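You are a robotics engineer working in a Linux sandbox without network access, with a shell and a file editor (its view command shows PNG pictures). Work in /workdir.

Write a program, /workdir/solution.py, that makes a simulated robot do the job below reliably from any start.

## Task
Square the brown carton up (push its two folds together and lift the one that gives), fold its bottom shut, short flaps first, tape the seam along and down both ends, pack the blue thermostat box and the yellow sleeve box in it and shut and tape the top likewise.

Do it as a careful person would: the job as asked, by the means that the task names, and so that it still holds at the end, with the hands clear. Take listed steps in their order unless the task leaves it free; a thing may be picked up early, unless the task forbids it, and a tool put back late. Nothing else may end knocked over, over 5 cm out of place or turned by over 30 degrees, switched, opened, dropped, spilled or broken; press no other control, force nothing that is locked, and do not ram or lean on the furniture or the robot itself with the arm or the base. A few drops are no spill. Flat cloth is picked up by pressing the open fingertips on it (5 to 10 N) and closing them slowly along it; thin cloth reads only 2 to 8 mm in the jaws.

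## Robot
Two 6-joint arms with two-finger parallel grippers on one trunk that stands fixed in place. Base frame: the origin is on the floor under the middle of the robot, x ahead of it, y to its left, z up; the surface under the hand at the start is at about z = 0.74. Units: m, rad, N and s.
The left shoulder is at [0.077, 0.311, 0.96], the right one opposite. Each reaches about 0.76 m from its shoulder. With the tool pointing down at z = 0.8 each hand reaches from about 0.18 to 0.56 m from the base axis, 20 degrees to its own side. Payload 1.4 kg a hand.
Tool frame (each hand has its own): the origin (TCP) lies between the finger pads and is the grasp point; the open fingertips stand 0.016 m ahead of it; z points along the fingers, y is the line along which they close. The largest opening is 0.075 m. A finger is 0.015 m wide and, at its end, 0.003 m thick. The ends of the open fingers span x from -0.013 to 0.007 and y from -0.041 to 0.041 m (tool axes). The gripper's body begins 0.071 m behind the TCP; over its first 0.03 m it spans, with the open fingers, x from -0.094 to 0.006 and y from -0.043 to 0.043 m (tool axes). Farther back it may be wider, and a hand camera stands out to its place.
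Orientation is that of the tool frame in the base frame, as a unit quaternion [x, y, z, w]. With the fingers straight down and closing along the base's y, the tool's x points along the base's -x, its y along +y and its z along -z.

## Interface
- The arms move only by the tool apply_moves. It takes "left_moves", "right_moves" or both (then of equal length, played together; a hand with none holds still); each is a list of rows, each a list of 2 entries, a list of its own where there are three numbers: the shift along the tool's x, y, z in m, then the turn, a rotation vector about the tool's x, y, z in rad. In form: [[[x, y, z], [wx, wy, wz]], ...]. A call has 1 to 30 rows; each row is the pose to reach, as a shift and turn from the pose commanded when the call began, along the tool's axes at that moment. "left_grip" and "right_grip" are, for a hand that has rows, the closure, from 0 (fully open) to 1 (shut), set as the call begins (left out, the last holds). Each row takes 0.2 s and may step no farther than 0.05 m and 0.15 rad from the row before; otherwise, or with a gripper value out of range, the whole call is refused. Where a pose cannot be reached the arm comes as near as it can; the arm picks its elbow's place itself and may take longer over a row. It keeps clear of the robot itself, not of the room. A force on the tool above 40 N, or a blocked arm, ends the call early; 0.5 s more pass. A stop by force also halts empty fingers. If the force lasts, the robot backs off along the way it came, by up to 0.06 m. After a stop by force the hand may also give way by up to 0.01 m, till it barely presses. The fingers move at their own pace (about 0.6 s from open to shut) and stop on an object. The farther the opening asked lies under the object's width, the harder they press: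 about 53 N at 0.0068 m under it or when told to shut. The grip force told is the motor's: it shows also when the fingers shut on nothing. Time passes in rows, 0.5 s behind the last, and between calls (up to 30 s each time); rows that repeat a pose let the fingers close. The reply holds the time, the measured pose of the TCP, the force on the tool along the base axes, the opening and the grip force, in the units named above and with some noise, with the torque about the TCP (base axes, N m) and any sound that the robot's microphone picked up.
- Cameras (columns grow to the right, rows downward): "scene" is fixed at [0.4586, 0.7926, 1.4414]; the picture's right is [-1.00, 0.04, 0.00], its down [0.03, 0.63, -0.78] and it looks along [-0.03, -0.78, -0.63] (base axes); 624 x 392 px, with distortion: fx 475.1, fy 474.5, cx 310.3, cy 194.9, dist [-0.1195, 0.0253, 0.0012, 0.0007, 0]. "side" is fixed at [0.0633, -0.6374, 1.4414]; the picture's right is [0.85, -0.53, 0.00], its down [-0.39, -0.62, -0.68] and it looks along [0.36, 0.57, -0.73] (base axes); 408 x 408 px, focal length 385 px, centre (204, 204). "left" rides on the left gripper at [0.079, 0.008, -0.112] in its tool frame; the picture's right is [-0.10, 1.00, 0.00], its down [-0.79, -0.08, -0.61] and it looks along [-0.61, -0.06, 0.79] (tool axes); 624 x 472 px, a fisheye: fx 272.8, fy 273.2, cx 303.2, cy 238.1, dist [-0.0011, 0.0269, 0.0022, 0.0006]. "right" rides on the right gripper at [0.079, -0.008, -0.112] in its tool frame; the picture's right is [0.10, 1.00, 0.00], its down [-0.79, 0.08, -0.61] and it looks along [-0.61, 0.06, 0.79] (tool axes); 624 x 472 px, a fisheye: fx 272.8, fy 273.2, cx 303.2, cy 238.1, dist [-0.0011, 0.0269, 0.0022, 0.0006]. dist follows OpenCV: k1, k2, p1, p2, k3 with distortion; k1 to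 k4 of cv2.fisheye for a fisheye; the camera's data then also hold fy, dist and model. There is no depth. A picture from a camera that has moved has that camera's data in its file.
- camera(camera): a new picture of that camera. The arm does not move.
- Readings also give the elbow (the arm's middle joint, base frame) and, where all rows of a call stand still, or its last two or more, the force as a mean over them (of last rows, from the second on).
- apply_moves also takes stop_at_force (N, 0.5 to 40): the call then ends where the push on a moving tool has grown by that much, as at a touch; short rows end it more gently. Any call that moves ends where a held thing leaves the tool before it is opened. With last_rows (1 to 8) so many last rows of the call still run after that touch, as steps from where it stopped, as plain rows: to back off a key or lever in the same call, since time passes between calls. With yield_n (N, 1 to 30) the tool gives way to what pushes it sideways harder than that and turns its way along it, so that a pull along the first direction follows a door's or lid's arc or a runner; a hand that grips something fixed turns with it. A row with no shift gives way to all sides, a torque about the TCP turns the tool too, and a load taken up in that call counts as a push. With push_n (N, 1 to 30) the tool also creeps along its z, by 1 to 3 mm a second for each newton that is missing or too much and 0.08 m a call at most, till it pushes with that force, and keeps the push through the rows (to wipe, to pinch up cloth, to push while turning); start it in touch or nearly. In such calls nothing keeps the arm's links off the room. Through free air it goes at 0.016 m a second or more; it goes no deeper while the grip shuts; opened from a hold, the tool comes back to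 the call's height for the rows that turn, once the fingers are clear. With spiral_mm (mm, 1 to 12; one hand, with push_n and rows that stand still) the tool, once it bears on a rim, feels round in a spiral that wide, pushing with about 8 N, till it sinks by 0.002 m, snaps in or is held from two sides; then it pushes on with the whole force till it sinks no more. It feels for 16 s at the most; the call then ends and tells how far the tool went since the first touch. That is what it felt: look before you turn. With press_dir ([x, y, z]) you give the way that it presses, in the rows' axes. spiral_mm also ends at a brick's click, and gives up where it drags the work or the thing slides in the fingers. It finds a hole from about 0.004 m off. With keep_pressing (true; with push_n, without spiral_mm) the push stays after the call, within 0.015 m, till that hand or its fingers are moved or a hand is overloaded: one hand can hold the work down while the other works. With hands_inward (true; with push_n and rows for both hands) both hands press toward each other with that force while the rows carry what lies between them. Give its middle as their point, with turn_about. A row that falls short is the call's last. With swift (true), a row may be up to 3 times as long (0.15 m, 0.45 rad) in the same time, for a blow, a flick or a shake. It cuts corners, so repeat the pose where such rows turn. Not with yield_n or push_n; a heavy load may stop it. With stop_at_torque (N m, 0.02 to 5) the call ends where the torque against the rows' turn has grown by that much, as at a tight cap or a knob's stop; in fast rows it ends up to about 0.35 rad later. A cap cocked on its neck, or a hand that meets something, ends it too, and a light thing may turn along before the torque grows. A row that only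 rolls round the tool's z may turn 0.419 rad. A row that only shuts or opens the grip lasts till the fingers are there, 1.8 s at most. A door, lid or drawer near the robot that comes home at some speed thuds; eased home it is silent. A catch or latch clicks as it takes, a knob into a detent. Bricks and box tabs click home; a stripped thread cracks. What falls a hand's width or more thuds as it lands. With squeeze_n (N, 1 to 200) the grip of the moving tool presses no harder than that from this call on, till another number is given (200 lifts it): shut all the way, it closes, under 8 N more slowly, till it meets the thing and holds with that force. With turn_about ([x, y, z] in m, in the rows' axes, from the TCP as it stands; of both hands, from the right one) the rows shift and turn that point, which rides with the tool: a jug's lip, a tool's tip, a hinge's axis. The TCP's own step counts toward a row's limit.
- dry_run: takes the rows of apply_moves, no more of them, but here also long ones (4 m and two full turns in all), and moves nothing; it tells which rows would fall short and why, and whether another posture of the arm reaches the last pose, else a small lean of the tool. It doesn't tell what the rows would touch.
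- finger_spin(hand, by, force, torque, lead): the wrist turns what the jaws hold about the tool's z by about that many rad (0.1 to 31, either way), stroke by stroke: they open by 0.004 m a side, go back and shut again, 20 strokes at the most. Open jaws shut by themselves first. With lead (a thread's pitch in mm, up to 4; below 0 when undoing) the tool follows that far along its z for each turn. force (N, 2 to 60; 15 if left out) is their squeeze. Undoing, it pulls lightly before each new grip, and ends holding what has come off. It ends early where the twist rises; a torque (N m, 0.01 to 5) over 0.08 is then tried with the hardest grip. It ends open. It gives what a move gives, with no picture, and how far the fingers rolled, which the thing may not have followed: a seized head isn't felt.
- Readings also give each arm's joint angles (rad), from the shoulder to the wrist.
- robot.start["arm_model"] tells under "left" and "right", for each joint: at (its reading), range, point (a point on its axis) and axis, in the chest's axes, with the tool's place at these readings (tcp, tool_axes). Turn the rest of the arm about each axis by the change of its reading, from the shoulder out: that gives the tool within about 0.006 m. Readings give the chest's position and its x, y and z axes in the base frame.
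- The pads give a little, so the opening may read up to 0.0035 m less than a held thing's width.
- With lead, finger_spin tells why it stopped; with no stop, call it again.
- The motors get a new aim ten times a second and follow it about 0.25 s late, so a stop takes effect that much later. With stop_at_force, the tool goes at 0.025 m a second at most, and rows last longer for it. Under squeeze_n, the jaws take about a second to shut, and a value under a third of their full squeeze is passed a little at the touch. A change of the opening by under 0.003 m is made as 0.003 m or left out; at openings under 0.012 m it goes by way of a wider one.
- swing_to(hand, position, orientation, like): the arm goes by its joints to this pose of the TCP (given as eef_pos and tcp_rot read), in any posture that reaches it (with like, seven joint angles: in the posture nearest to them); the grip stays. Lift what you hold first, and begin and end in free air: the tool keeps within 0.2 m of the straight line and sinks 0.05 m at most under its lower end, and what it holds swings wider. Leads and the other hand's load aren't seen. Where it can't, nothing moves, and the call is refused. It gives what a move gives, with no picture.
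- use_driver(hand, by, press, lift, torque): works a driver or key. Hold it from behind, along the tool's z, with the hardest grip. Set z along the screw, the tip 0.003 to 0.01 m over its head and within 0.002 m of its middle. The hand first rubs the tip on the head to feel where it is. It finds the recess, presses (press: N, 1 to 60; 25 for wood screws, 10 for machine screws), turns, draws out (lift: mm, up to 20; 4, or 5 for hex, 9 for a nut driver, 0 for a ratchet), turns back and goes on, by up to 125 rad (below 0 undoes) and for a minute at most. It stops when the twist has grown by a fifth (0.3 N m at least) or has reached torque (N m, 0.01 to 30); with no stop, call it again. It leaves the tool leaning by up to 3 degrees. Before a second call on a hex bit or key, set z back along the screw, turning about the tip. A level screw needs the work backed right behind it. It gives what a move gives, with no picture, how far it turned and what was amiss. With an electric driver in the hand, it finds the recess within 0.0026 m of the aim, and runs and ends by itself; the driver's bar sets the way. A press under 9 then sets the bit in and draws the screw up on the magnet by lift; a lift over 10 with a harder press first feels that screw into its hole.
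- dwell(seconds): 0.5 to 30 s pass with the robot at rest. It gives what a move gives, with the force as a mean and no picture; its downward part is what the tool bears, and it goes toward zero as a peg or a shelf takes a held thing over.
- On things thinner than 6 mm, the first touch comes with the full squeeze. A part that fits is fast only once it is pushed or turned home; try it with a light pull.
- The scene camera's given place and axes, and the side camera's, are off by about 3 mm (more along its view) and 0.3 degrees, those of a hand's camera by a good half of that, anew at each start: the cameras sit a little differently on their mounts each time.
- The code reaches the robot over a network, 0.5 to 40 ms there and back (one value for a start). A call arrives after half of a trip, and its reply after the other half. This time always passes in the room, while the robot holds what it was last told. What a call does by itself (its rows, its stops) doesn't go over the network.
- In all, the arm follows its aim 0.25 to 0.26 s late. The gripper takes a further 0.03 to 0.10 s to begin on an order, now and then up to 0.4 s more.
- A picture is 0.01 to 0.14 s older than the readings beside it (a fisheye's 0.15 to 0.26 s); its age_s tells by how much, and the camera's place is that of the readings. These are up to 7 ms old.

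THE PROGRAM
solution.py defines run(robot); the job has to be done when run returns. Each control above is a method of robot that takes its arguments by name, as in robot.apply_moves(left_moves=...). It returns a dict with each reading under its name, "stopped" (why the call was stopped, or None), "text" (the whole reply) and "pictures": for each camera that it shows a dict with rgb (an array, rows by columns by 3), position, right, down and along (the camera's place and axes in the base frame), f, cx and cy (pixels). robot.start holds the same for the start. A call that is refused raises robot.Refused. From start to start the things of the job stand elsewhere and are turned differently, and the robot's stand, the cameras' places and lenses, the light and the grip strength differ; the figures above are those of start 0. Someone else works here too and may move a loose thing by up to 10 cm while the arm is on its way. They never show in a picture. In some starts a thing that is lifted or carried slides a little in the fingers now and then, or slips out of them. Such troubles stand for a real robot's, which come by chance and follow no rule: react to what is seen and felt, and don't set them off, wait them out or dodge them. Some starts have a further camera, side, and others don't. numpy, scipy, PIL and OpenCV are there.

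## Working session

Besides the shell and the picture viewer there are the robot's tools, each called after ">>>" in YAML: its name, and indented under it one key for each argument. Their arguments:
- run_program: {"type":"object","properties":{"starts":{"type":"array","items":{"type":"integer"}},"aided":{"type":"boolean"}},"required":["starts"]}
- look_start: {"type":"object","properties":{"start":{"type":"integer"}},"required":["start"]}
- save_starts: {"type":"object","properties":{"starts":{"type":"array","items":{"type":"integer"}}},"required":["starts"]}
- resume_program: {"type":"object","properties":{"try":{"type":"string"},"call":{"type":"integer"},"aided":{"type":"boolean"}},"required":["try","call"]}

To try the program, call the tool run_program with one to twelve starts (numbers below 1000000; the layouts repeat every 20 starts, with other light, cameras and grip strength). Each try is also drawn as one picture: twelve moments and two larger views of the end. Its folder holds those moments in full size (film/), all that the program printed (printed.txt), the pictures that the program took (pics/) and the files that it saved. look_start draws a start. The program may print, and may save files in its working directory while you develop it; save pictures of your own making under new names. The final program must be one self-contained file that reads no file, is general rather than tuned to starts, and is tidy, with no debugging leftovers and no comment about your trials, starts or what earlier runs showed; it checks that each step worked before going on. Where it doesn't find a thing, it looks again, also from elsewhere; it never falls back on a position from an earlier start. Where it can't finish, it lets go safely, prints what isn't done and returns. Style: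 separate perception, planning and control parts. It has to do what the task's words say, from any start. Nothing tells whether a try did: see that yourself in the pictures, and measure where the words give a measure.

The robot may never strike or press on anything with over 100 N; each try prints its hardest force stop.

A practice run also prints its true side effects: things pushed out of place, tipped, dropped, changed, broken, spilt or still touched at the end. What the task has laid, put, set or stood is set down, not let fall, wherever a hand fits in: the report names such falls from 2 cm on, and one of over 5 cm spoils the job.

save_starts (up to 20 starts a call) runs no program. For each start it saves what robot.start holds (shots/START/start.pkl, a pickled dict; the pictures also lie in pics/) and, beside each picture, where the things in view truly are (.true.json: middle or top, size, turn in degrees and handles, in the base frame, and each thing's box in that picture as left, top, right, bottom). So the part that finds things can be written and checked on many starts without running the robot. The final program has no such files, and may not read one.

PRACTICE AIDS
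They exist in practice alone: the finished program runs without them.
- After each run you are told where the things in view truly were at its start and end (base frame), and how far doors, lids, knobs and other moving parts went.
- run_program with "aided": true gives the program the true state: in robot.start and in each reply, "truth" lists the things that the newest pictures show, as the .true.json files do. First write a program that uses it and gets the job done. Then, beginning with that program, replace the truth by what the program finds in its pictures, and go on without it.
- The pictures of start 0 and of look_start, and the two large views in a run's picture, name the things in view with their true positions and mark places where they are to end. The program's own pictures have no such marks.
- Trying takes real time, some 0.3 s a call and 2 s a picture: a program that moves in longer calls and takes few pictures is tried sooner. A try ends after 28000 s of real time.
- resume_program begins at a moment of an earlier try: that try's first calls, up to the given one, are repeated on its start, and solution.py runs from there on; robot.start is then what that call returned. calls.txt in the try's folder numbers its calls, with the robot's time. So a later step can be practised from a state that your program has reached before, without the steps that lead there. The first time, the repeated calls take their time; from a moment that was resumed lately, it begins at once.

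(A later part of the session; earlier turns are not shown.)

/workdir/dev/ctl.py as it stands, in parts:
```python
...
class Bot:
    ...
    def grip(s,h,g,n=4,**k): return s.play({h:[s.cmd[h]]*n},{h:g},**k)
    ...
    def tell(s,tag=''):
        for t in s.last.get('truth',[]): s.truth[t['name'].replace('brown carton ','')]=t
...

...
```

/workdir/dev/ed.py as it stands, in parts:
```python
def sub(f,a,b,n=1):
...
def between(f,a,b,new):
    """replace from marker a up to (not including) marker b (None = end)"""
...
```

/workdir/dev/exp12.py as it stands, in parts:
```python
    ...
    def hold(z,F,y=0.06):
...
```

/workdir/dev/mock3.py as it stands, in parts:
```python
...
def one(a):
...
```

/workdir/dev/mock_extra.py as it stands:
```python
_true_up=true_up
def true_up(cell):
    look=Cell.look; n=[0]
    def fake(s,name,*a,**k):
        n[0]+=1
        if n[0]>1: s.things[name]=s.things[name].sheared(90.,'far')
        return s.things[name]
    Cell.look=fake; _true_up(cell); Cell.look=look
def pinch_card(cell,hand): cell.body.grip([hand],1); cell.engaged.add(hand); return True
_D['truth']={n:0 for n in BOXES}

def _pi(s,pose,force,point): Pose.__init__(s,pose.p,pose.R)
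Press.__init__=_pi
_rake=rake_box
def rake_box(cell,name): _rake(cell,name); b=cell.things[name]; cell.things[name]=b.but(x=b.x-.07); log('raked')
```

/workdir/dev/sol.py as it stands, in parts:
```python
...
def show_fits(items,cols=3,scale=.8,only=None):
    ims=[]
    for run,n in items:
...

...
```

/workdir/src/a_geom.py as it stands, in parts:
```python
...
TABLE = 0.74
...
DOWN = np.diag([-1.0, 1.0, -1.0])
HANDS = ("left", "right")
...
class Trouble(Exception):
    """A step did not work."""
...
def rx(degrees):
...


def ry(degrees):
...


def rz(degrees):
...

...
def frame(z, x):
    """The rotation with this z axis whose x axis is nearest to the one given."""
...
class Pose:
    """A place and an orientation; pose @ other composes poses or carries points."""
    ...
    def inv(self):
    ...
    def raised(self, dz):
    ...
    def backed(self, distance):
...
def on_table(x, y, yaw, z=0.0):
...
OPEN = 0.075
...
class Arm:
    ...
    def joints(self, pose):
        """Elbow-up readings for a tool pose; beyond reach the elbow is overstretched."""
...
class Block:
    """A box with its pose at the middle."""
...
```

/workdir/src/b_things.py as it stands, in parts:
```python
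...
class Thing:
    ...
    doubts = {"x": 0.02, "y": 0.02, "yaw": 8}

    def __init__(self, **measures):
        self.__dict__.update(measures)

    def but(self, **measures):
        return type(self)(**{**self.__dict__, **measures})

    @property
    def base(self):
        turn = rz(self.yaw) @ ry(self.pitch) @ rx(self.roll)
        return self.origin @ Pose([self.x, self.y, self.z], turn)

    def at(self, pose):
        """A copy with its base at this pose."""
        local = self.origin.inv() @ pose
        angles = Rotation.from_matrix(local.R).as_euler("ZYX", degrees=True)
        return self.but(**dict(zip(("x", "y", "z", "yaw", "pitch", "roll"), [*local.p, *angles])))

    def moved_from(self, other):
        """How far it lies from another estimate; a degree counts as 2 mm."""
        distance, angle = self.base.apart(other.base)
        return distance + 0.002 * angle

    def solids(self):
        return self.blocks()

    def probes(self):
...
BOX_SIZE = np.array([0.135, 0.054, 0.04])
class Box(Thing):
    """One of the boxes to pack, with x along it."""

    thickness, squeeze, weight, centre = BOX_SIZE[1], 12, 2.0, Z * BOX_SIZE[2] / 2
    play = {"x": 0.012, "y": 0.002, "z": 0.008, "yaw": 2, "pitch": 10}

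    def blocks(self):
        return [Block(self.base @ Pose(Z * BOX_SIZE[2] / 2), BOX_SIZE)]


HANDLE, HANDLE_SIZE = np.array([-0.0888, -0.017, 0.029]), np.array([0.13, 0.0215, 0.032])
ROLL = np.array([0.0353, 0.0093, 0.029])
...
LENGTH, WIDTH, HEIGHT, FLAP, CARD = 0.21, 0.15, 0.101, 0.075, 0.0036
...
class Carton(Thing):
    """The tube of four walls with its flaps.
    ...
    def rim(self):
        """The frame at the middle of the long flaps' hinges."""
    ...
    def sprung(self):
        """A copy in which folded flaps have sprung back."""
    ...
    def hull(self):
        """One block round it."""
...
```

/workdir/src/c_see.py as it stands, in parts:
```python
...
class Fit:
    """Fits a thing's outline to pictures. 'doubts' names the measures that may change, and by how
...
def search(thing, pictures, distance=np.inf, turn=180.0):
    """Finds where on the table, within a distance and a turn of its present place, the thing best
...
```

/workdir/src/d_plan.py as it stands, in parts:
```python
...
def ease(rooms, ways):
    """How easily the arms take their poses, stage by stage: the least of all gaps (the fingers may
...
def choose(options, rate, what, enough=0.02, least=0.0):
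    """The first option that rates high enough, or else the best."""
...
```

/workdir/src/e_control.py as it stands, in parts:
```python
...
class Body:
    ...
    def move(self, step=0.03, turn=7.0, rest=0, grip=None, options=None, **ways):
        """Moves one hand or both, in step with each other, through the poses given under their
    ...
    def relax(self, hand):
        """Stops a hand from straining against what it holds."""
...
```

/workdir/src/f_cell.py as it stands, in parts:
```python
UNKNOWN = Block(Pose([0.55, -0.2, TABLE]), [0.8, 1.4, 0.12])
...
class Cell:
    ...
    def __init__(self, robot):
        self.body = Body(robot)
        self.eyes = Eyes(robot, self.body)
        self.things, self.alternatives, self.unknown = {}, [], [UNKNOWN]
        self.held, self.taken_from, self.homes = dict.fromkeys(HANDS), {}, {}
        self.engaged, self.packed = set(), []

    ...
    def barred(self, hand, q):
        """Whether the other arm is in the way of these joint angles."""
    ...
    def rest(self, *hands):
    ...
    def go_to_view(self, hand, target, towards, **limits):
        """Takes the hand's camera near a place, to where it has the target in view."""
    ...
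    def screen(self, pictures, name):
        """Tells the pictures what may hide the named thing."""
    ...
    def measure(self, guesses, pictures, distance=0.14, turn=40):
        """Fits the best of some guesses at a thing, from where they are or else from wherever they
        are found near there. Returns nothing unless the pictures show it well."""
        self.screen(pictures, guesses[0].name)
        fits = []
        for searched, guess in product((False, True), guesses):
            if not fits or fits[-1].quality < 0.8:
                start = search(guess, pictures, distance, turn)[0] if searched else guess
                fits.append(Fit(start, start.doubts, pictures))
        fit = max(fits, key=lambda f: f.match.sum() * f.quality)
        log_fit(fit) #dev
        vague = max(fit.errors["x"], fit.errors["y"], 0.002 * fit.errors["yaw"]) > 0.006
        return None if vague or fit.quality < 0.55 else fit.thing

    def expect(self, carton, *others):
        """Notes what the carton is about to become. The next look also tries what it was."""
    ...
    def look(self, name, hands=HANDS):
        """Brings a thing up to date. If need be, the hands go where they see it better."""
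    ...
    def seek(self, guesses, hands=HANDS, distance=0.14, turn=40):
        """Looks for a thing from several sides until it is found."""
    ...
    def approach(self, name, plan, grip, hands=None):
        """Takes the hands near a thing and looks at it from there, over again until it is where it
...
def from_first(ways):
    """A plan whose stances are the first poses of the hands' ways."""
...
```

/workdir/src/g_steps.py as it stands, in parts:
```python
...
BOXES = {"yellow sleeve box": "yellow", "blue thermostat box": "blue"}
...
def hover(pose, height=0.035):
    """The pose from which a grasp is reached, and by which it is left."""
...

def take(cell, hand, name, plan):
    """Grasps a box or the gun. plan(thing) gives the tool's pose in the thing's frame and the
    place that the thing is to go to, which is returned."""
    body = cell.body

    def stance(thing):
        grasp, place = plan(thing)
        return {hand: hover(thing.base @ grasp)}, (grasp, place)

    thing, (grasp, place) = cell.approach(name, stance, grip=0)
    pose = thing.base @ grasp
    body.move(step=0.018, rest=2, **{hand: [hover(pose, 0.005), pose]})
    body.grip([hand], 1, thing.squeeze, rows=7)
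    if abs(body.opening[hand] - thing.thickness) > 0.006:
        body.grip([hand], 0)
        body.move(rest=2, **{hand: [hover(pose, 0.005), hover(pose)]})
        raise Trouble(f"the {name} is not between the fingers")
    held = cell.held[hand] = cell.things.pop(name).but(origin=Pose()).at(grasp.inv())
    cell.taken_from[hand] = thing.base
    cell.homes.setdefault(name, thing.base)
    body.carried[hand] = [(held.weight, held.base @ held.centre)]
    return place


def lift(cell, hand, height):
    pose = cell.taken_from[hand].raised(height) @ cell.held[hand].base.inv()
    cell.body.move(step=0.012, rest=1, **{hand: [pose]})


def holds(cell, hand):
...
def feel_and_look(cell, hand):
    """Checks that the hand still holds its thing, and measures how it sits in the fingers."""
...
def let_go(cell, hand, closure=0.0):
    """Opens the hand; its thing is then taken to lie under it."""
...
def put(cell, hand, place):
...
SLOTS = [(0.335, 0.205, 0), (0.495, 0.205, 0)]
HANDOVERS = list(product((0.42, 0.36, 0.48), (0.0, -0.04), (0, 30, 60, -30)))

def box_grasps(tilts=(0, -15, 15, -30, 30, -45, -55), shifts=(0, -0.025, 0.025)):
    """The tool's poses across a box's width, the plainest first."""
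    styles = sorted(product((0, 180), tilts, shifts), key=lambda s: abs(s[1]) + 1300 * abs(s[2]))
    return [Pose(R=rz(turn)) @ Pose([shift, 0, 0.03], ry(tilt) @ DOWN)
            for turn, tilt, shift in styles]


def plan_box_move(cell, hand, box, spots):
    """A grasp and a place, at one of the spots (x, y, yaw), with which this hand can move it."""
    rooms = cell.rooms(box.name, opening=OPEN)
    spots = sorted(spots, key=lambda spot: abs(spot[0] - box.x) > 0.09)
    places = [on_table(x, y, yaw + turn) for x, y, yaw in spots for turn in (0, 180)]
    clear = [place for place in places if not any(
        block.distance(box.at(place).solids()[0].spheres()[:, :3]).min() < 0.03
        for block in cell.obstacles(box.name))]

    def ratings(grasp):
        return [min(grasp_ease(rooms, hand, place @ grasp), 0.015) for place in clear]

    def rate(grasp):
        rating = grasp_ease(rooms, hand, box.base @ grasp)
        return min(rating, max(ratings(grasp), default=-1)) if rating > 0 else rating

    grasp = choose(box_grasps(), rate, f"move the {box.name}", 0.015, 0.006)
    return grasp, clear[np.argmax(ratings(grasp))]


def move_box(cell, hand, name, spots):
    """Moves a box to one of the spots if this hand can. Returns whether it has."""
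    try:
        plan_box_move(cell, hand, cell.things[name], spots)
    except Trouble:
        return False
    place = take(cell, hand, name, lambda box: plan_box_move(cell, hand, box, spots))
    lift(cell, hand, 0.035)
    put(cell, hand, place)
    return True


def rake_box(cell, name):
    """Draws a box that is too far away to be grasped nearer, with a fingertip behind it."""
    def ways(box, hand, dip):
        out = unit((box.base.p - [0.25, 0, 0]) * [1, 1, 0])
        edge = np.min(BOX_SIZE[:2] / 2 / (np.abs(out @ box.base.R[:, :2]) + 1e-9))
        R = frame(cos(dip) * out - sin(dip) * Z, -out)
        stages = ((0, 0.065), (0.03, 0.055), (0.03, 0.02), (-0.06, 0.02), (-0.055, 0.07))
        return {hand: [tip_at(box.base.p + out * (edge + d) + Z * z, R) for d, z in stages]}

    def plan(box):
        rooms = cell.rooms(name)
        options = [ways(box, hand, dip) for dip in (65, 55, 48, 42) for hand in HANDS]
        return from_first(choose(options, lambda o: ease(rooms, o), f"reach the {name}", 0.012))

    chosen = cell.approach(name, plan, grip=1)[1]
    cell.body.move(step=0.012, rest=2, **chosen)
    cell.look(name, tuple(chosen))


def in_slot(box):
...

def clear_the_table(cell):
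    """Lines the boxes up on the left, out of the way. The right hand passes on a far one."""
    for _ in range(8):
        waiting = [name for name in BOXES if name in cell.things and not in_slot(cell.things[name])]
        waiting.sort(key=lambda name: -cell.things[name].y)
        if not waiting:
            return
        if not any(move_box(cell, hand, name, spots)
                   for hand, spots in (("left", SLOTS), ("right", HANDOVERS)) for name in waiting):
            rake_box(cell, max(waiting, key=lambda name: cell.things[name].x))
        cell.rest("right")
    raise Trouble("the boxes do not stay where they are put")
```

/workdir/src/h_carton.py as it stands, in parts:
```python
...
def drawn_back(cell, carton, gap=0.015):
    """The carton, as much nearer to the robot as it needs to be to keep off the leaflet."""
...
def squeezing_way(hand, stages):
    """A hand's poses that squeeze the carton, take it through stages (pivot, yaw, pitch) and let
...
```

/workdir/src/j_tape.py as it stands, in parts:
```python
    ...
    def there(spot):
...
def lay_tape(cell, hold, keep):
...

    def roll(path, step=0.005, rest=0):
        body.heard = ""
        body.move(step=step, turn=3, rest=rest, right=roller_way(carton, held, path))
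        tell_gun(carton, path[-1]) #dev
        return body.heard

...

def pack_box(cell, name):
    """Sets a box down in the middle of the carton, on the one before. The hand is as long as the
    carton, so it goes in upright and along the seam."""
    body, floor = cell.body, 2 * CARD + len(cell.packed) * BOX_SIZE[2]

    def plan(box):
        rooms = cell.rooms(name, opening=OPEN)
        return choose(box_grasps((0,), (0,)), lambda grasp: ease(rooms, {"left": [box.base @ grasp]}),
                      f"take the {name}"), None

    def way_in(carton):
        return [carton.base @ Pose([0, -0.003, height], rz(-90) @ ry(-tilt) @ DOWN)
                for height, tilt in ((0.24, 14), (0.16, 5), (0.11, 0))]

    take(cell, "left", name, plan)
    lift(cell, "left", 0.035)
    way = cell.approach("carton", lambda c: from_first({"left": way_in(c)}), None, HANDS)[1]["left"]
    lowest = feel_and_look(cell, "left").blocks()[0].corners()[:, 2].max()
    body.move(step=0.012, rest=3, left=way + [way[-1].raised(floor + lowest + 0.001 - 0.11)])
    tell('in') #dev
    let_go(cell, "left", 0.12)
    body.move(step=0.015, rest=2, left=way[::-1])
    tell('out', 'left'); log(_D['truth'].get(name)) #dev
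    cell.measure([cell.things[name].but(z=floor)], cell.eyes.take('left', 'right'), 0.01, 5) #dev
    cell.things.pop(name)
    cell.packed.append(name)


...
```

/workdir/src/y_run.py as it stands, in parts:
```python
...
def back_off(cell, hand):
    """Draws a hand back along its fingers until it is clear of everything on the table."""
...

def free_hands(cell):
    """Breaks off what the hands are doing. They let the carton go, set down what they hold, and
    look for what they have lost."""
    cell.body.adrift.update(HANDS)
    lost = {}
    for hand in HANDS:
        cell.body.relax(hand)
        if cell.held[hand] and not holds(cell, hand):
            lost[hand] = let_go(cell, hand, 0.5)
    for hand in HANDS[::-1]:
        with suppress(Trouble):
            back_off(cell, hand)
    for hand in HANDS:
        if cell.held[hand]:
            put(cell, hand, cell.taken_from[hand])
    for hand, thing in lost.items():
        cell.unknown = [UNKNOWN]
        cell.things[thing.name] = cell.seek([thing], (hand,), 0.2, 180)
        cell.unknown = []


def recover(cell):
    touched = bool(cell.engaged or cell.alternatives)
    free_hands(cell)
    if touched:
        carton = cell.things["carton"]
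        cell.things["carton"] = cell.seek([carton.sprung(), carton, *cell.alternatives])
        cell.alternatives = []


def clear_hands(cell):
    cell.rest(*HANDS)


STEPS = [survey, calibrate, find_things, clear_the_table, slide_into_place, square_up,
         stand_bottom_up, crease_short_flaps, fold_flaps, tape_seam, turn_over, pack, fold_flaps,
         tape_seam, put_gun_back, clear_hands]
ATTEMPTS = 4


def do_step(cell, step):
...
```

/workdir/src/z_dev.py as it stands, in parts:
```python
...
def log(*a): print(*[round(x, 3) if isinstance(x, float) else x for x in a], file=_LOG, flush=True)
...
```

```bash
cd /workdir && rm src/x_exp.py; python3 - <<'E'
exec(open('dev/ed.py').read())
between('b_things.py','    thickness, squeeze, weight, centre = BOX','HANDLE, HANDLE_SIZE','''    on_side = False
    squeeze, weight, centre = 24, 2.0, Z * BOX_SIZE[2] / 2
    play = {"x": 0.012, "y": 0.002, "z": 0.008, "yaw": 2, "pitch": 10}

    @property
    def size(self):
        return BOX_SIZE[[0, 2, 1]] if self.on_side else BOX_SIZE

    @property
    def thickness(self):
        return self.size[1]

    def fallen(self):
        return [self.but(on_side=False), self.but(on_side=True)]

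    def blocks(self):
        return [Block(self.base @ Pose(Z * self.size[2] / 2), self.size)]


''')
sub('b_things.py','''    def solids(self):
        return self.blocks()
''','''    def fallen(self):
        """The ways in which it may lie after a fall."""
        return [self]

    def solids(self):
        return self.blocks()
''')
sub('f_cell.py','''        fits = []
        for searched, guess in product((False, True), guesses):
            if not fits or fits[-1].quality < 0.8:
                start = search(guess, pictures, distance, turn)[0] if searched else guess
                fits.append(Fit(start, start.doubts, pictures))
''','''        fits = [Fit(guess, guess.doubts, pictures) for guess in guesses]
        if max(fit.quality for fit in fits) < 0.8:
            fits += [Fit(search(guess, pictures, distance, turn)[0], guess.doubts, pictures)
                     for guess in guesses]
''')
between('g_steps.py','def take(cell','def lift(','''def close_on(cell, hand, name, grasp):
    """Shuts the hand on a thing, at this pose in the thing's frame. Returns whether it has it."""
    body, thing = cell.body, cell.things[name]
    body.grip([hand], 1, thing.squeeze, rows=7)
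    if abs(body.opening[hand] - thing.thickness) > 0.006:
        body.grip([hand], 0.1)
        return False
    held = cell.held[hand] = cell.things.pop(name).but(origin=Pose()).at(grasp.inv())
    body.carried[hand] = [(held.weight, held.base @ held.centre)]
    cell.taken_from[hand] = thing.base
    cell.homes.setdefault(name, thing.base)
    return True


def take(cell, hand, name, plan):
    """Grasps a box or the gun. plan(thing) gives the tool's pose in the thing's frame, and the
    details of where the thing is to go, which are returned."""
    def stance(thing):
        grasp, details = plan(thing)
        return {hand: hover(thing.base @ grasp)}, (grasp, details)

    thing, (grasp, details) = cell.approach(name, stance, grip=0)
    pose = thing.base @ grasp
    cell.body.move(step=0.018, rest=2, **{hand: [hover(pose, 0.005), pose]})
    if not close_on(cell, hand, name, grasp):
        cell.body.move(rest=2, **{hand: [hover(pose, 0.005), hover(pose)]})
        cell.alternatives += thing.fallen()
        raise Trouble(f"the {name} is not between the fingers")
    return details


''')
between('g_steps.py','def box_grasps','def plan_box_move','''def box_grasps(box, tilts=(0, -15, 15, -30, 30, -45, -55), shifts=(0, -0.025, 0.025)):
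    """The tool's poses across a box, the plainest first."""
    styles = sorted(product((0, 180), tilts, shifts), key=lambda s: abs(s[1]) + 1300 * abs(s[2]))
    return [Pose(R=rz(turn)) @ Pose([shift, 0, box.size[2] - 0.011], ry(tilt) @ DOWN)
            for turn, tilt, shift in styles]


''')
sub('g_steps.py','choose(box_grasps(), rate','choose(box_grasps(box), rate')
between('g_steps.py','def move_box','def rake_box','''def move_box(cell, hand, name, spots):
    place = take(cell, hand, name, lambda box: plan_box_move(cell, hand, box, spots))
    lift(cell, hand, 0.035)
    put(cell, hand, place)


def plan_laying_flat(cell, hand, box):
    """A grasp, and the poses that tip a box over a long edge."""
    rooms = cell.rooms(box.name, opening=OPEN)

    def way(grasp, side):
        edge = Pose(Y * side * box.thickness / 2)
        poses = [box.base @ edge @ Pose(0.002 * Z, rx(-side * angle)) @ edge.inv() @ grasp
                 for angle in (0, 16, 32, 48)]
        return poses + [poses[-1].backed(0.05)]

    options = ((grasp, way(grasp, side)) for grasp, side in product(box_grasps(box), (1, -1)))
    return choose(options, lambda o: ease(rooms, {hand: o[1]}), f"lay the {box.name} flat", 0.012)


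def lay_box_flat(cell, hand, name):
    way = take(cell, hand, name, lambda box: plan_laying_flat(cell, hand, box))
    cell.body.move(step=0.008, turn=4, rest=2, **{hand: way[:-1]})
    cell.alternatives += let_go(cell, hand).fallen()
    cell.body.move(step=0.008, rest=2, **{hand: [way[-1], way[-1].raised(0.03)]})
    cell.look(name, (hand,))


''')
between('g_steps.py','def clear_the_table',None,'''def possible(plan, *arguments):
    with suppress(Trouble):
        plan(*arguments)
        return True
    return False


def advance_a_box(cell, boxes):
    """Does the best thing that can be done to bring one of the boxes nearer to a slot."""
    for (hand, spots), box in product((("left", SLOTS), ("right", HANDOVERS)), boxes):
        if box.on_side and possible(plan_laying_flat, cell, hand, box):
            return lay_box_flat(cell, hand, box.name)
        if not box.on_side and possible(plan_box_move, cell, hand, box, spots):
            return move_box(cell, hand, box.name, spots)
    return rake_box(cell, max(boxes, key=lambda box: box.x).name)


def clear_the_table(cell):
    """Lines the boxes up on the left, out of the way. The right hand passes on a far one."""
    for _ in range(8):
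        boxes = [cell.things[name] for name in BOXES if name in cell.things]
        waiting = sorted((box for box in boxes if not in_slot(box)), key=lambda box: -box.y)
        if not waiting:
            return
        advance_a_box(cell, waiting)
        cell.rest("right")
    raise Trouble("the boxes do not stay where they are put")
''')
# squeezing
between('h_carton.py','def roll(',None,'''def squeeze_along(cell, options, goal, *others):
    """Takes the carton between two fingertips to a goal. options(carton) gives lists of stages,
    from which each hand picks its own. Returns what the carton has become."""
    def plan(carton):
        rooms = cell.rooms("carton")
        return from_first({hand: choose((squeezing_way(hand, stages) for stages in options(carton)),
                                        lambda way: ease(rooms, {hand: way}),
                                        "take the carton between them", 0.012) for hand in HANDS})

    body, ways = cell.body, cell.approach("carton", plan, grip=1)[1]
    cell.expect(goal, *others)
    body.move(step=0.006, rest=2, **{hand: way[:3] for hand, way in ways.items()})
    body.move(step=0.01, turn=3, rest=2, **{hand: way[3:-2] for hand, way in ways.items()})
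    tell('rolled') #dev
    body.move(step=0.008, rest=2, **{hand: way[-2:] for hand, way in ways.items()})
    return cell.look("carton")


def roll(cell, spot, landed, goal, goal_spot, *others):
    """Takes the carton by a spot on the near side of its end walls, and rolls it a quarter turn
    away from the robot; its weight swings it the way that the hands turn. Then it is slid from
    where it has landed to its goal."""
    def options(carton):
        first, down, last = carton.pose @ spot, landed.pose @ goal_spot, goal.pose @ goal_spot
        corners = (carton.hull().corners() - first) @ carton.base.R
        radius = np.hypot(corners[:, 0].max(), corners[:, 2].min())
        ready = np.array([np.clip(first[0], 0.365, 0.39), down[1], first[2]])
        high = np.array([down[0] - 0.42 * radius, down[1], TABLE + radius + 0.01])
        return [[(first, carton.yaw, pitch), (ready, 0, 52 - spared), (high, 0, 20),
                 (high, 0, spared - 12), ((high + down) / 2 + 0.005 * Z, 0, spared - 12),
                 (down, 0, spared - 12), (last, goal.yaw, 5)]
                for spared in (0, 4, 8) for pitch in (52 - spared, 38, 24, 10)]

    return squeeze_along(cell, options, goal, *others)


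def shift(cell, **place):
    """Slides the upright carton to a place, unless it is about there."""
    goal = drawn_back(cell, cell.things["carton"].but(**place))
    if goal.moved_from(cell.things["carton"]) > 0.025:
        squeeze_along(cell, lambda carton: [
            [(c.pose @ [0, 0, 0.015], c.yaw, pitch) for c in (carton, goal)]
            for pitch in (10, 24, -5)], goal)


PACKING_PLACE = {"x": 0.365, "y": -0.005, "yaw": 20.0}


def turn_over(cell):
    """Rolls the carton from its top flaps onto its side, and from there onto its taped bottom."""
    carton = cell.things["carton"]
    lying = drawn_back(cell, Carton(lying=True, under=90.0, x=0.43, y=-0.05))
    upright = drawn_back(cell, Carton(under=90.0, x=0.42, y=-0.05))
    goal = drawn_back(cell, upright.but(**PACKING_PLACE))
    if carton.under < 45:
        carton = roll(cell, [-0.04, 0, -0.009], lying, lying, [0.04, 0, 0.009], upright)
    if carton.lying:
        carton = roll(cell, [0, 0, 0.033], upright, goal, [0, 0, 0.033])
    if not carton.upright:
        raise Trouble("the carton has not rolled over")
''')
sub('b_things.py','''    @property
    def doubts(self):
        loose''','''    @property
    def upright(self):
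        return self.under > 45 and not self.lying

    @property
    def doubts(self):
        loose''')
between('j_tape.py','def pack_box',None,'''def floor(cell):
    """The height of what the next box is set on."""
    return 2 * CARD + len(cell.packed) * BOX_SIZE[2]


def way_in(carton, height, across=0.0):
    """The left hand's poses down into the carton. It is as long as the carton, so it goes in
    upright and along the seam."""
    return [carton.base @ Pose([across, -0.003, z], rz(-90) @ ry(-tilt) @ DOWN)
            for z, tilt in ((0.24, 14), (0.16, 5), (0.11, 0), (height, 0))]


def go_over_carton(cell, grip=None):
    carton, ways = cell.approach("carton", lambda c: from_first({"left": way_in(c, 0.04)}), grip, HANDS)
    if any(cell.barred("left", cell.body.arms["left"].joints(pose)) for pose in ways["left"]):
        cell.rest("right")
    return carton


def find_inside(cell, box):
    """The box as it lies in the carton, if the left hand sees it there from above."""
    pictures = cell.eyes.take("left")
    cell.screen(pictures, box.name)
    guess = box.at(cell.things["carton"].base @ Pose(Z * floor(cell), rz(90)))
    guess, scores = search(guess, pictures, 0.05, 50)
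    log('inside', scores) #dev
    return cell.measure([guess], pictures, 0.01, 5) or guess if scores[0] > 0.25 else None


def take_from_inside(cell, name):
    """Lifts a box that has fallen into the carton. Returns whether the fingers have got it."""
    carton, box = go_over_carton(cell, 0.05), cell.things[name]
    across = (carton.base.inv() @ box.base).p[0]
    if abs(across) > 0.025:
        return False
    way = way_in(carton, floor(cell) + 0.038, np.clip(across, -0.015, 0.015))
    cell.body.move(step=0.008, rest=2, left=way)
    grasp = box.base.inv() @ way[-1]
    got = close_on(cell, "left", name, Pose(grasp.p * [1, 0, 1], rz(180) @ DOWN))
    cell.body.move(step=0.012, rest=2, left=way[2::-1])
    return got


def plan_packing(cell, box):
    rooms = cell.rooms(box.name, opening=OPEN)
    return choose(box_grasps(box, (0,), (0,)), lambda grasp: ease(rooms, {"left": [box.base @ grasp]}),
                  f"take the {box.name}"), None


def lower_into_carton(cell):
    """Sets the box in the left hand down in the middle of the carton, on the one before."""
    carton = go_over_carton(cell)
    lowest = feel_and_look(cell, "left").blocks()[0].corners()[:, 2].max()
    way = way_in(carton, floor(cell) + lowest - 0.002)
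    cell.body.move(step=0.012, rest=3, left=way)
    tell('in') #dev
    if cell.body.pose("left").p[2] > way[-1].p[2] + 0.018:
        raise Trouble("a box does not go down into the carton")
    box = let_go(cell, "left", 0.12)
    cell.body.move(step=0.015, rest=2, left=way[2::-1])
    tell('out', 'left'); log(_D['truth'].get(box.name)) #dev
    if not find_inside(cell, box):
        cell.lost[box.name] = "left"
        raise Trouble(f"the {box.name} is not to be seen in the carton")


def pack_box(cell, name):
    if cell.things[name].z > 0:
        take_from_inside(cell, name)
    else:
        if cell.things[name].on_side or not possible(plan_packing, cell, cell.things[name]):
            shift(cell, x=0.365, y=-0.1, yaw=5.0)
            clear_the_table(cell)
        shift(cell, **PACKING_PLACE)
        middle = cell.things["carton"].rim.p
        cell.go_to_view("right", middle, middle + [0, -0.4, 0.22], near=0.38, far=0.5, steepness=20)
        take(cell, "left", name, lambda box: plan_packing(cell, box))
        lift(cell, "left", 0.035)
    if cell.held["left"]:
        lower_into_carton(cell)
    cell.packed.append(cell.things.pop(name).name)


def pack(cell):
    """Packs the nearer box first, so that none is carried over the other."""
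    boxes = [cell.things[name] for name in BOXES if name not in cell.packed]
    for box in sorted(boxes, key=lambda box: (box.z == 0, box.x)):
        pack_box(cell, box.name)
''')
sub('f_cell.py','self.engaged, self.packed = set(), []','self.engaged, self.lost, self.packed = set(), {}, []')
between('y_run.py','def free_hands','def clear_hands','''def free_hands(cell):
    """Breaks off what the hands are doing. They let the carton go and set down what they hold."""
    cell.body.adrift.update(HANDS)
    for hand in HANDS:
        cell.body.relax(hand)
        if cell.held[hand] and not holds(cell, hand):
            cell.lost[let_go(cell, hand, 0.5).name] = hand
    for hand in HANDS[::-1]:
        with suppress(Trouble):
            back_off(cell, hand)
    for hand in HANDS:
        if cell.held[hand] and cell.taken_from[hand].p[2] > TABLE + CARD:
            cell.taken_from[hand] = on_table(*SLOTS[0])
        if cell.held[hand]:
            put(cell, hand, cell.taken_from[hand])


def find_lost(cell, name, hand):
    thing, found = cell.things[name], None
    cell.unknown = [UNKNOWN]
    if name in BOXES and cell.things["carton"].upright:
        go_over_carton(cell, 0.12)
        found = find_inside(cell, thing)
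    cell.things[name] = found or cell.seek(thing.fallen(), (hand,), 0.2, 180)
    cell.unknown = []


def recover(cell):
    """Frees the hands and finds out how things stand."""
    touched = cell.engaged or any(thing.name == "carton" for thing in cell.alternatives)
    free_hands(cell)
    if touched:
        cell.expect(cell.things["carton"].sprung(), *cell.alternatives)
        cell.rest(*HANDS)
        cell.look("carton")
    for name in list(cell.lost):
        find_lost(cell, name, cell.lost[name])
        del cell.lost[name]


''')
E
cat >> dev/mock_extra.py <<'E'
def find_inside(cell,box): return box
E
dev/build.sh -; OMP_NUM_THREADS=1 ERR=4 python3 dev/mock3.py all 2>&1 | cut -c1-150 | grep -A1 fail; dev/sp <<'E'
show_fits([('066_start7',57)],cols=2,scale=.9)
E
grep -n "^#" runs/066_start7/log.txt | sed -n '38,41p' | cut -c1-90; grep -n "== step 10" runs/066_start*/log.txt
```

```text
failed in stand_bottom_up Trouble('the arms have no room to stand the carton up')
start 4 34 calls 76 s robot 2 s cpu {'margin': (0.07, 10), 'fixed': (0.008, 20, 'left'), 'arms': (0.152, 1)}
218:# [220] fit38 carton q=0.88 sc10/15 le87/99 ri37/38 x=0.390 y=-0.096 yaw=37 near=38 fa
222:# [224] fit39 carton q=0.82 sc15/15 le86/114 ri36/38 x=0.388 y=-0.089 yaw=38 sway=-2 s
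225:# [228] fit40 tape g q=1.00 sc20/20 ri81/81 x=0.480 y=-0.610 yaw=35 sd2.3 err [1. 1. 0
231:# [234] fit41 tape g q=0.64 ri32/50 x=0.030 y=-0.016 z=0.056 yaw=-1 pitch=-32 roll=180
runs/066_start0/log.txt:247:== step 10 turn_over at call 250 t=447 real=506
runs/066_start12/log.txt:253:== step 10 turn_over at call 251 t=436 real=499
runs/066_start7/log.txt:274:== step 10 turn_over at call 267 t=460 real=511
```

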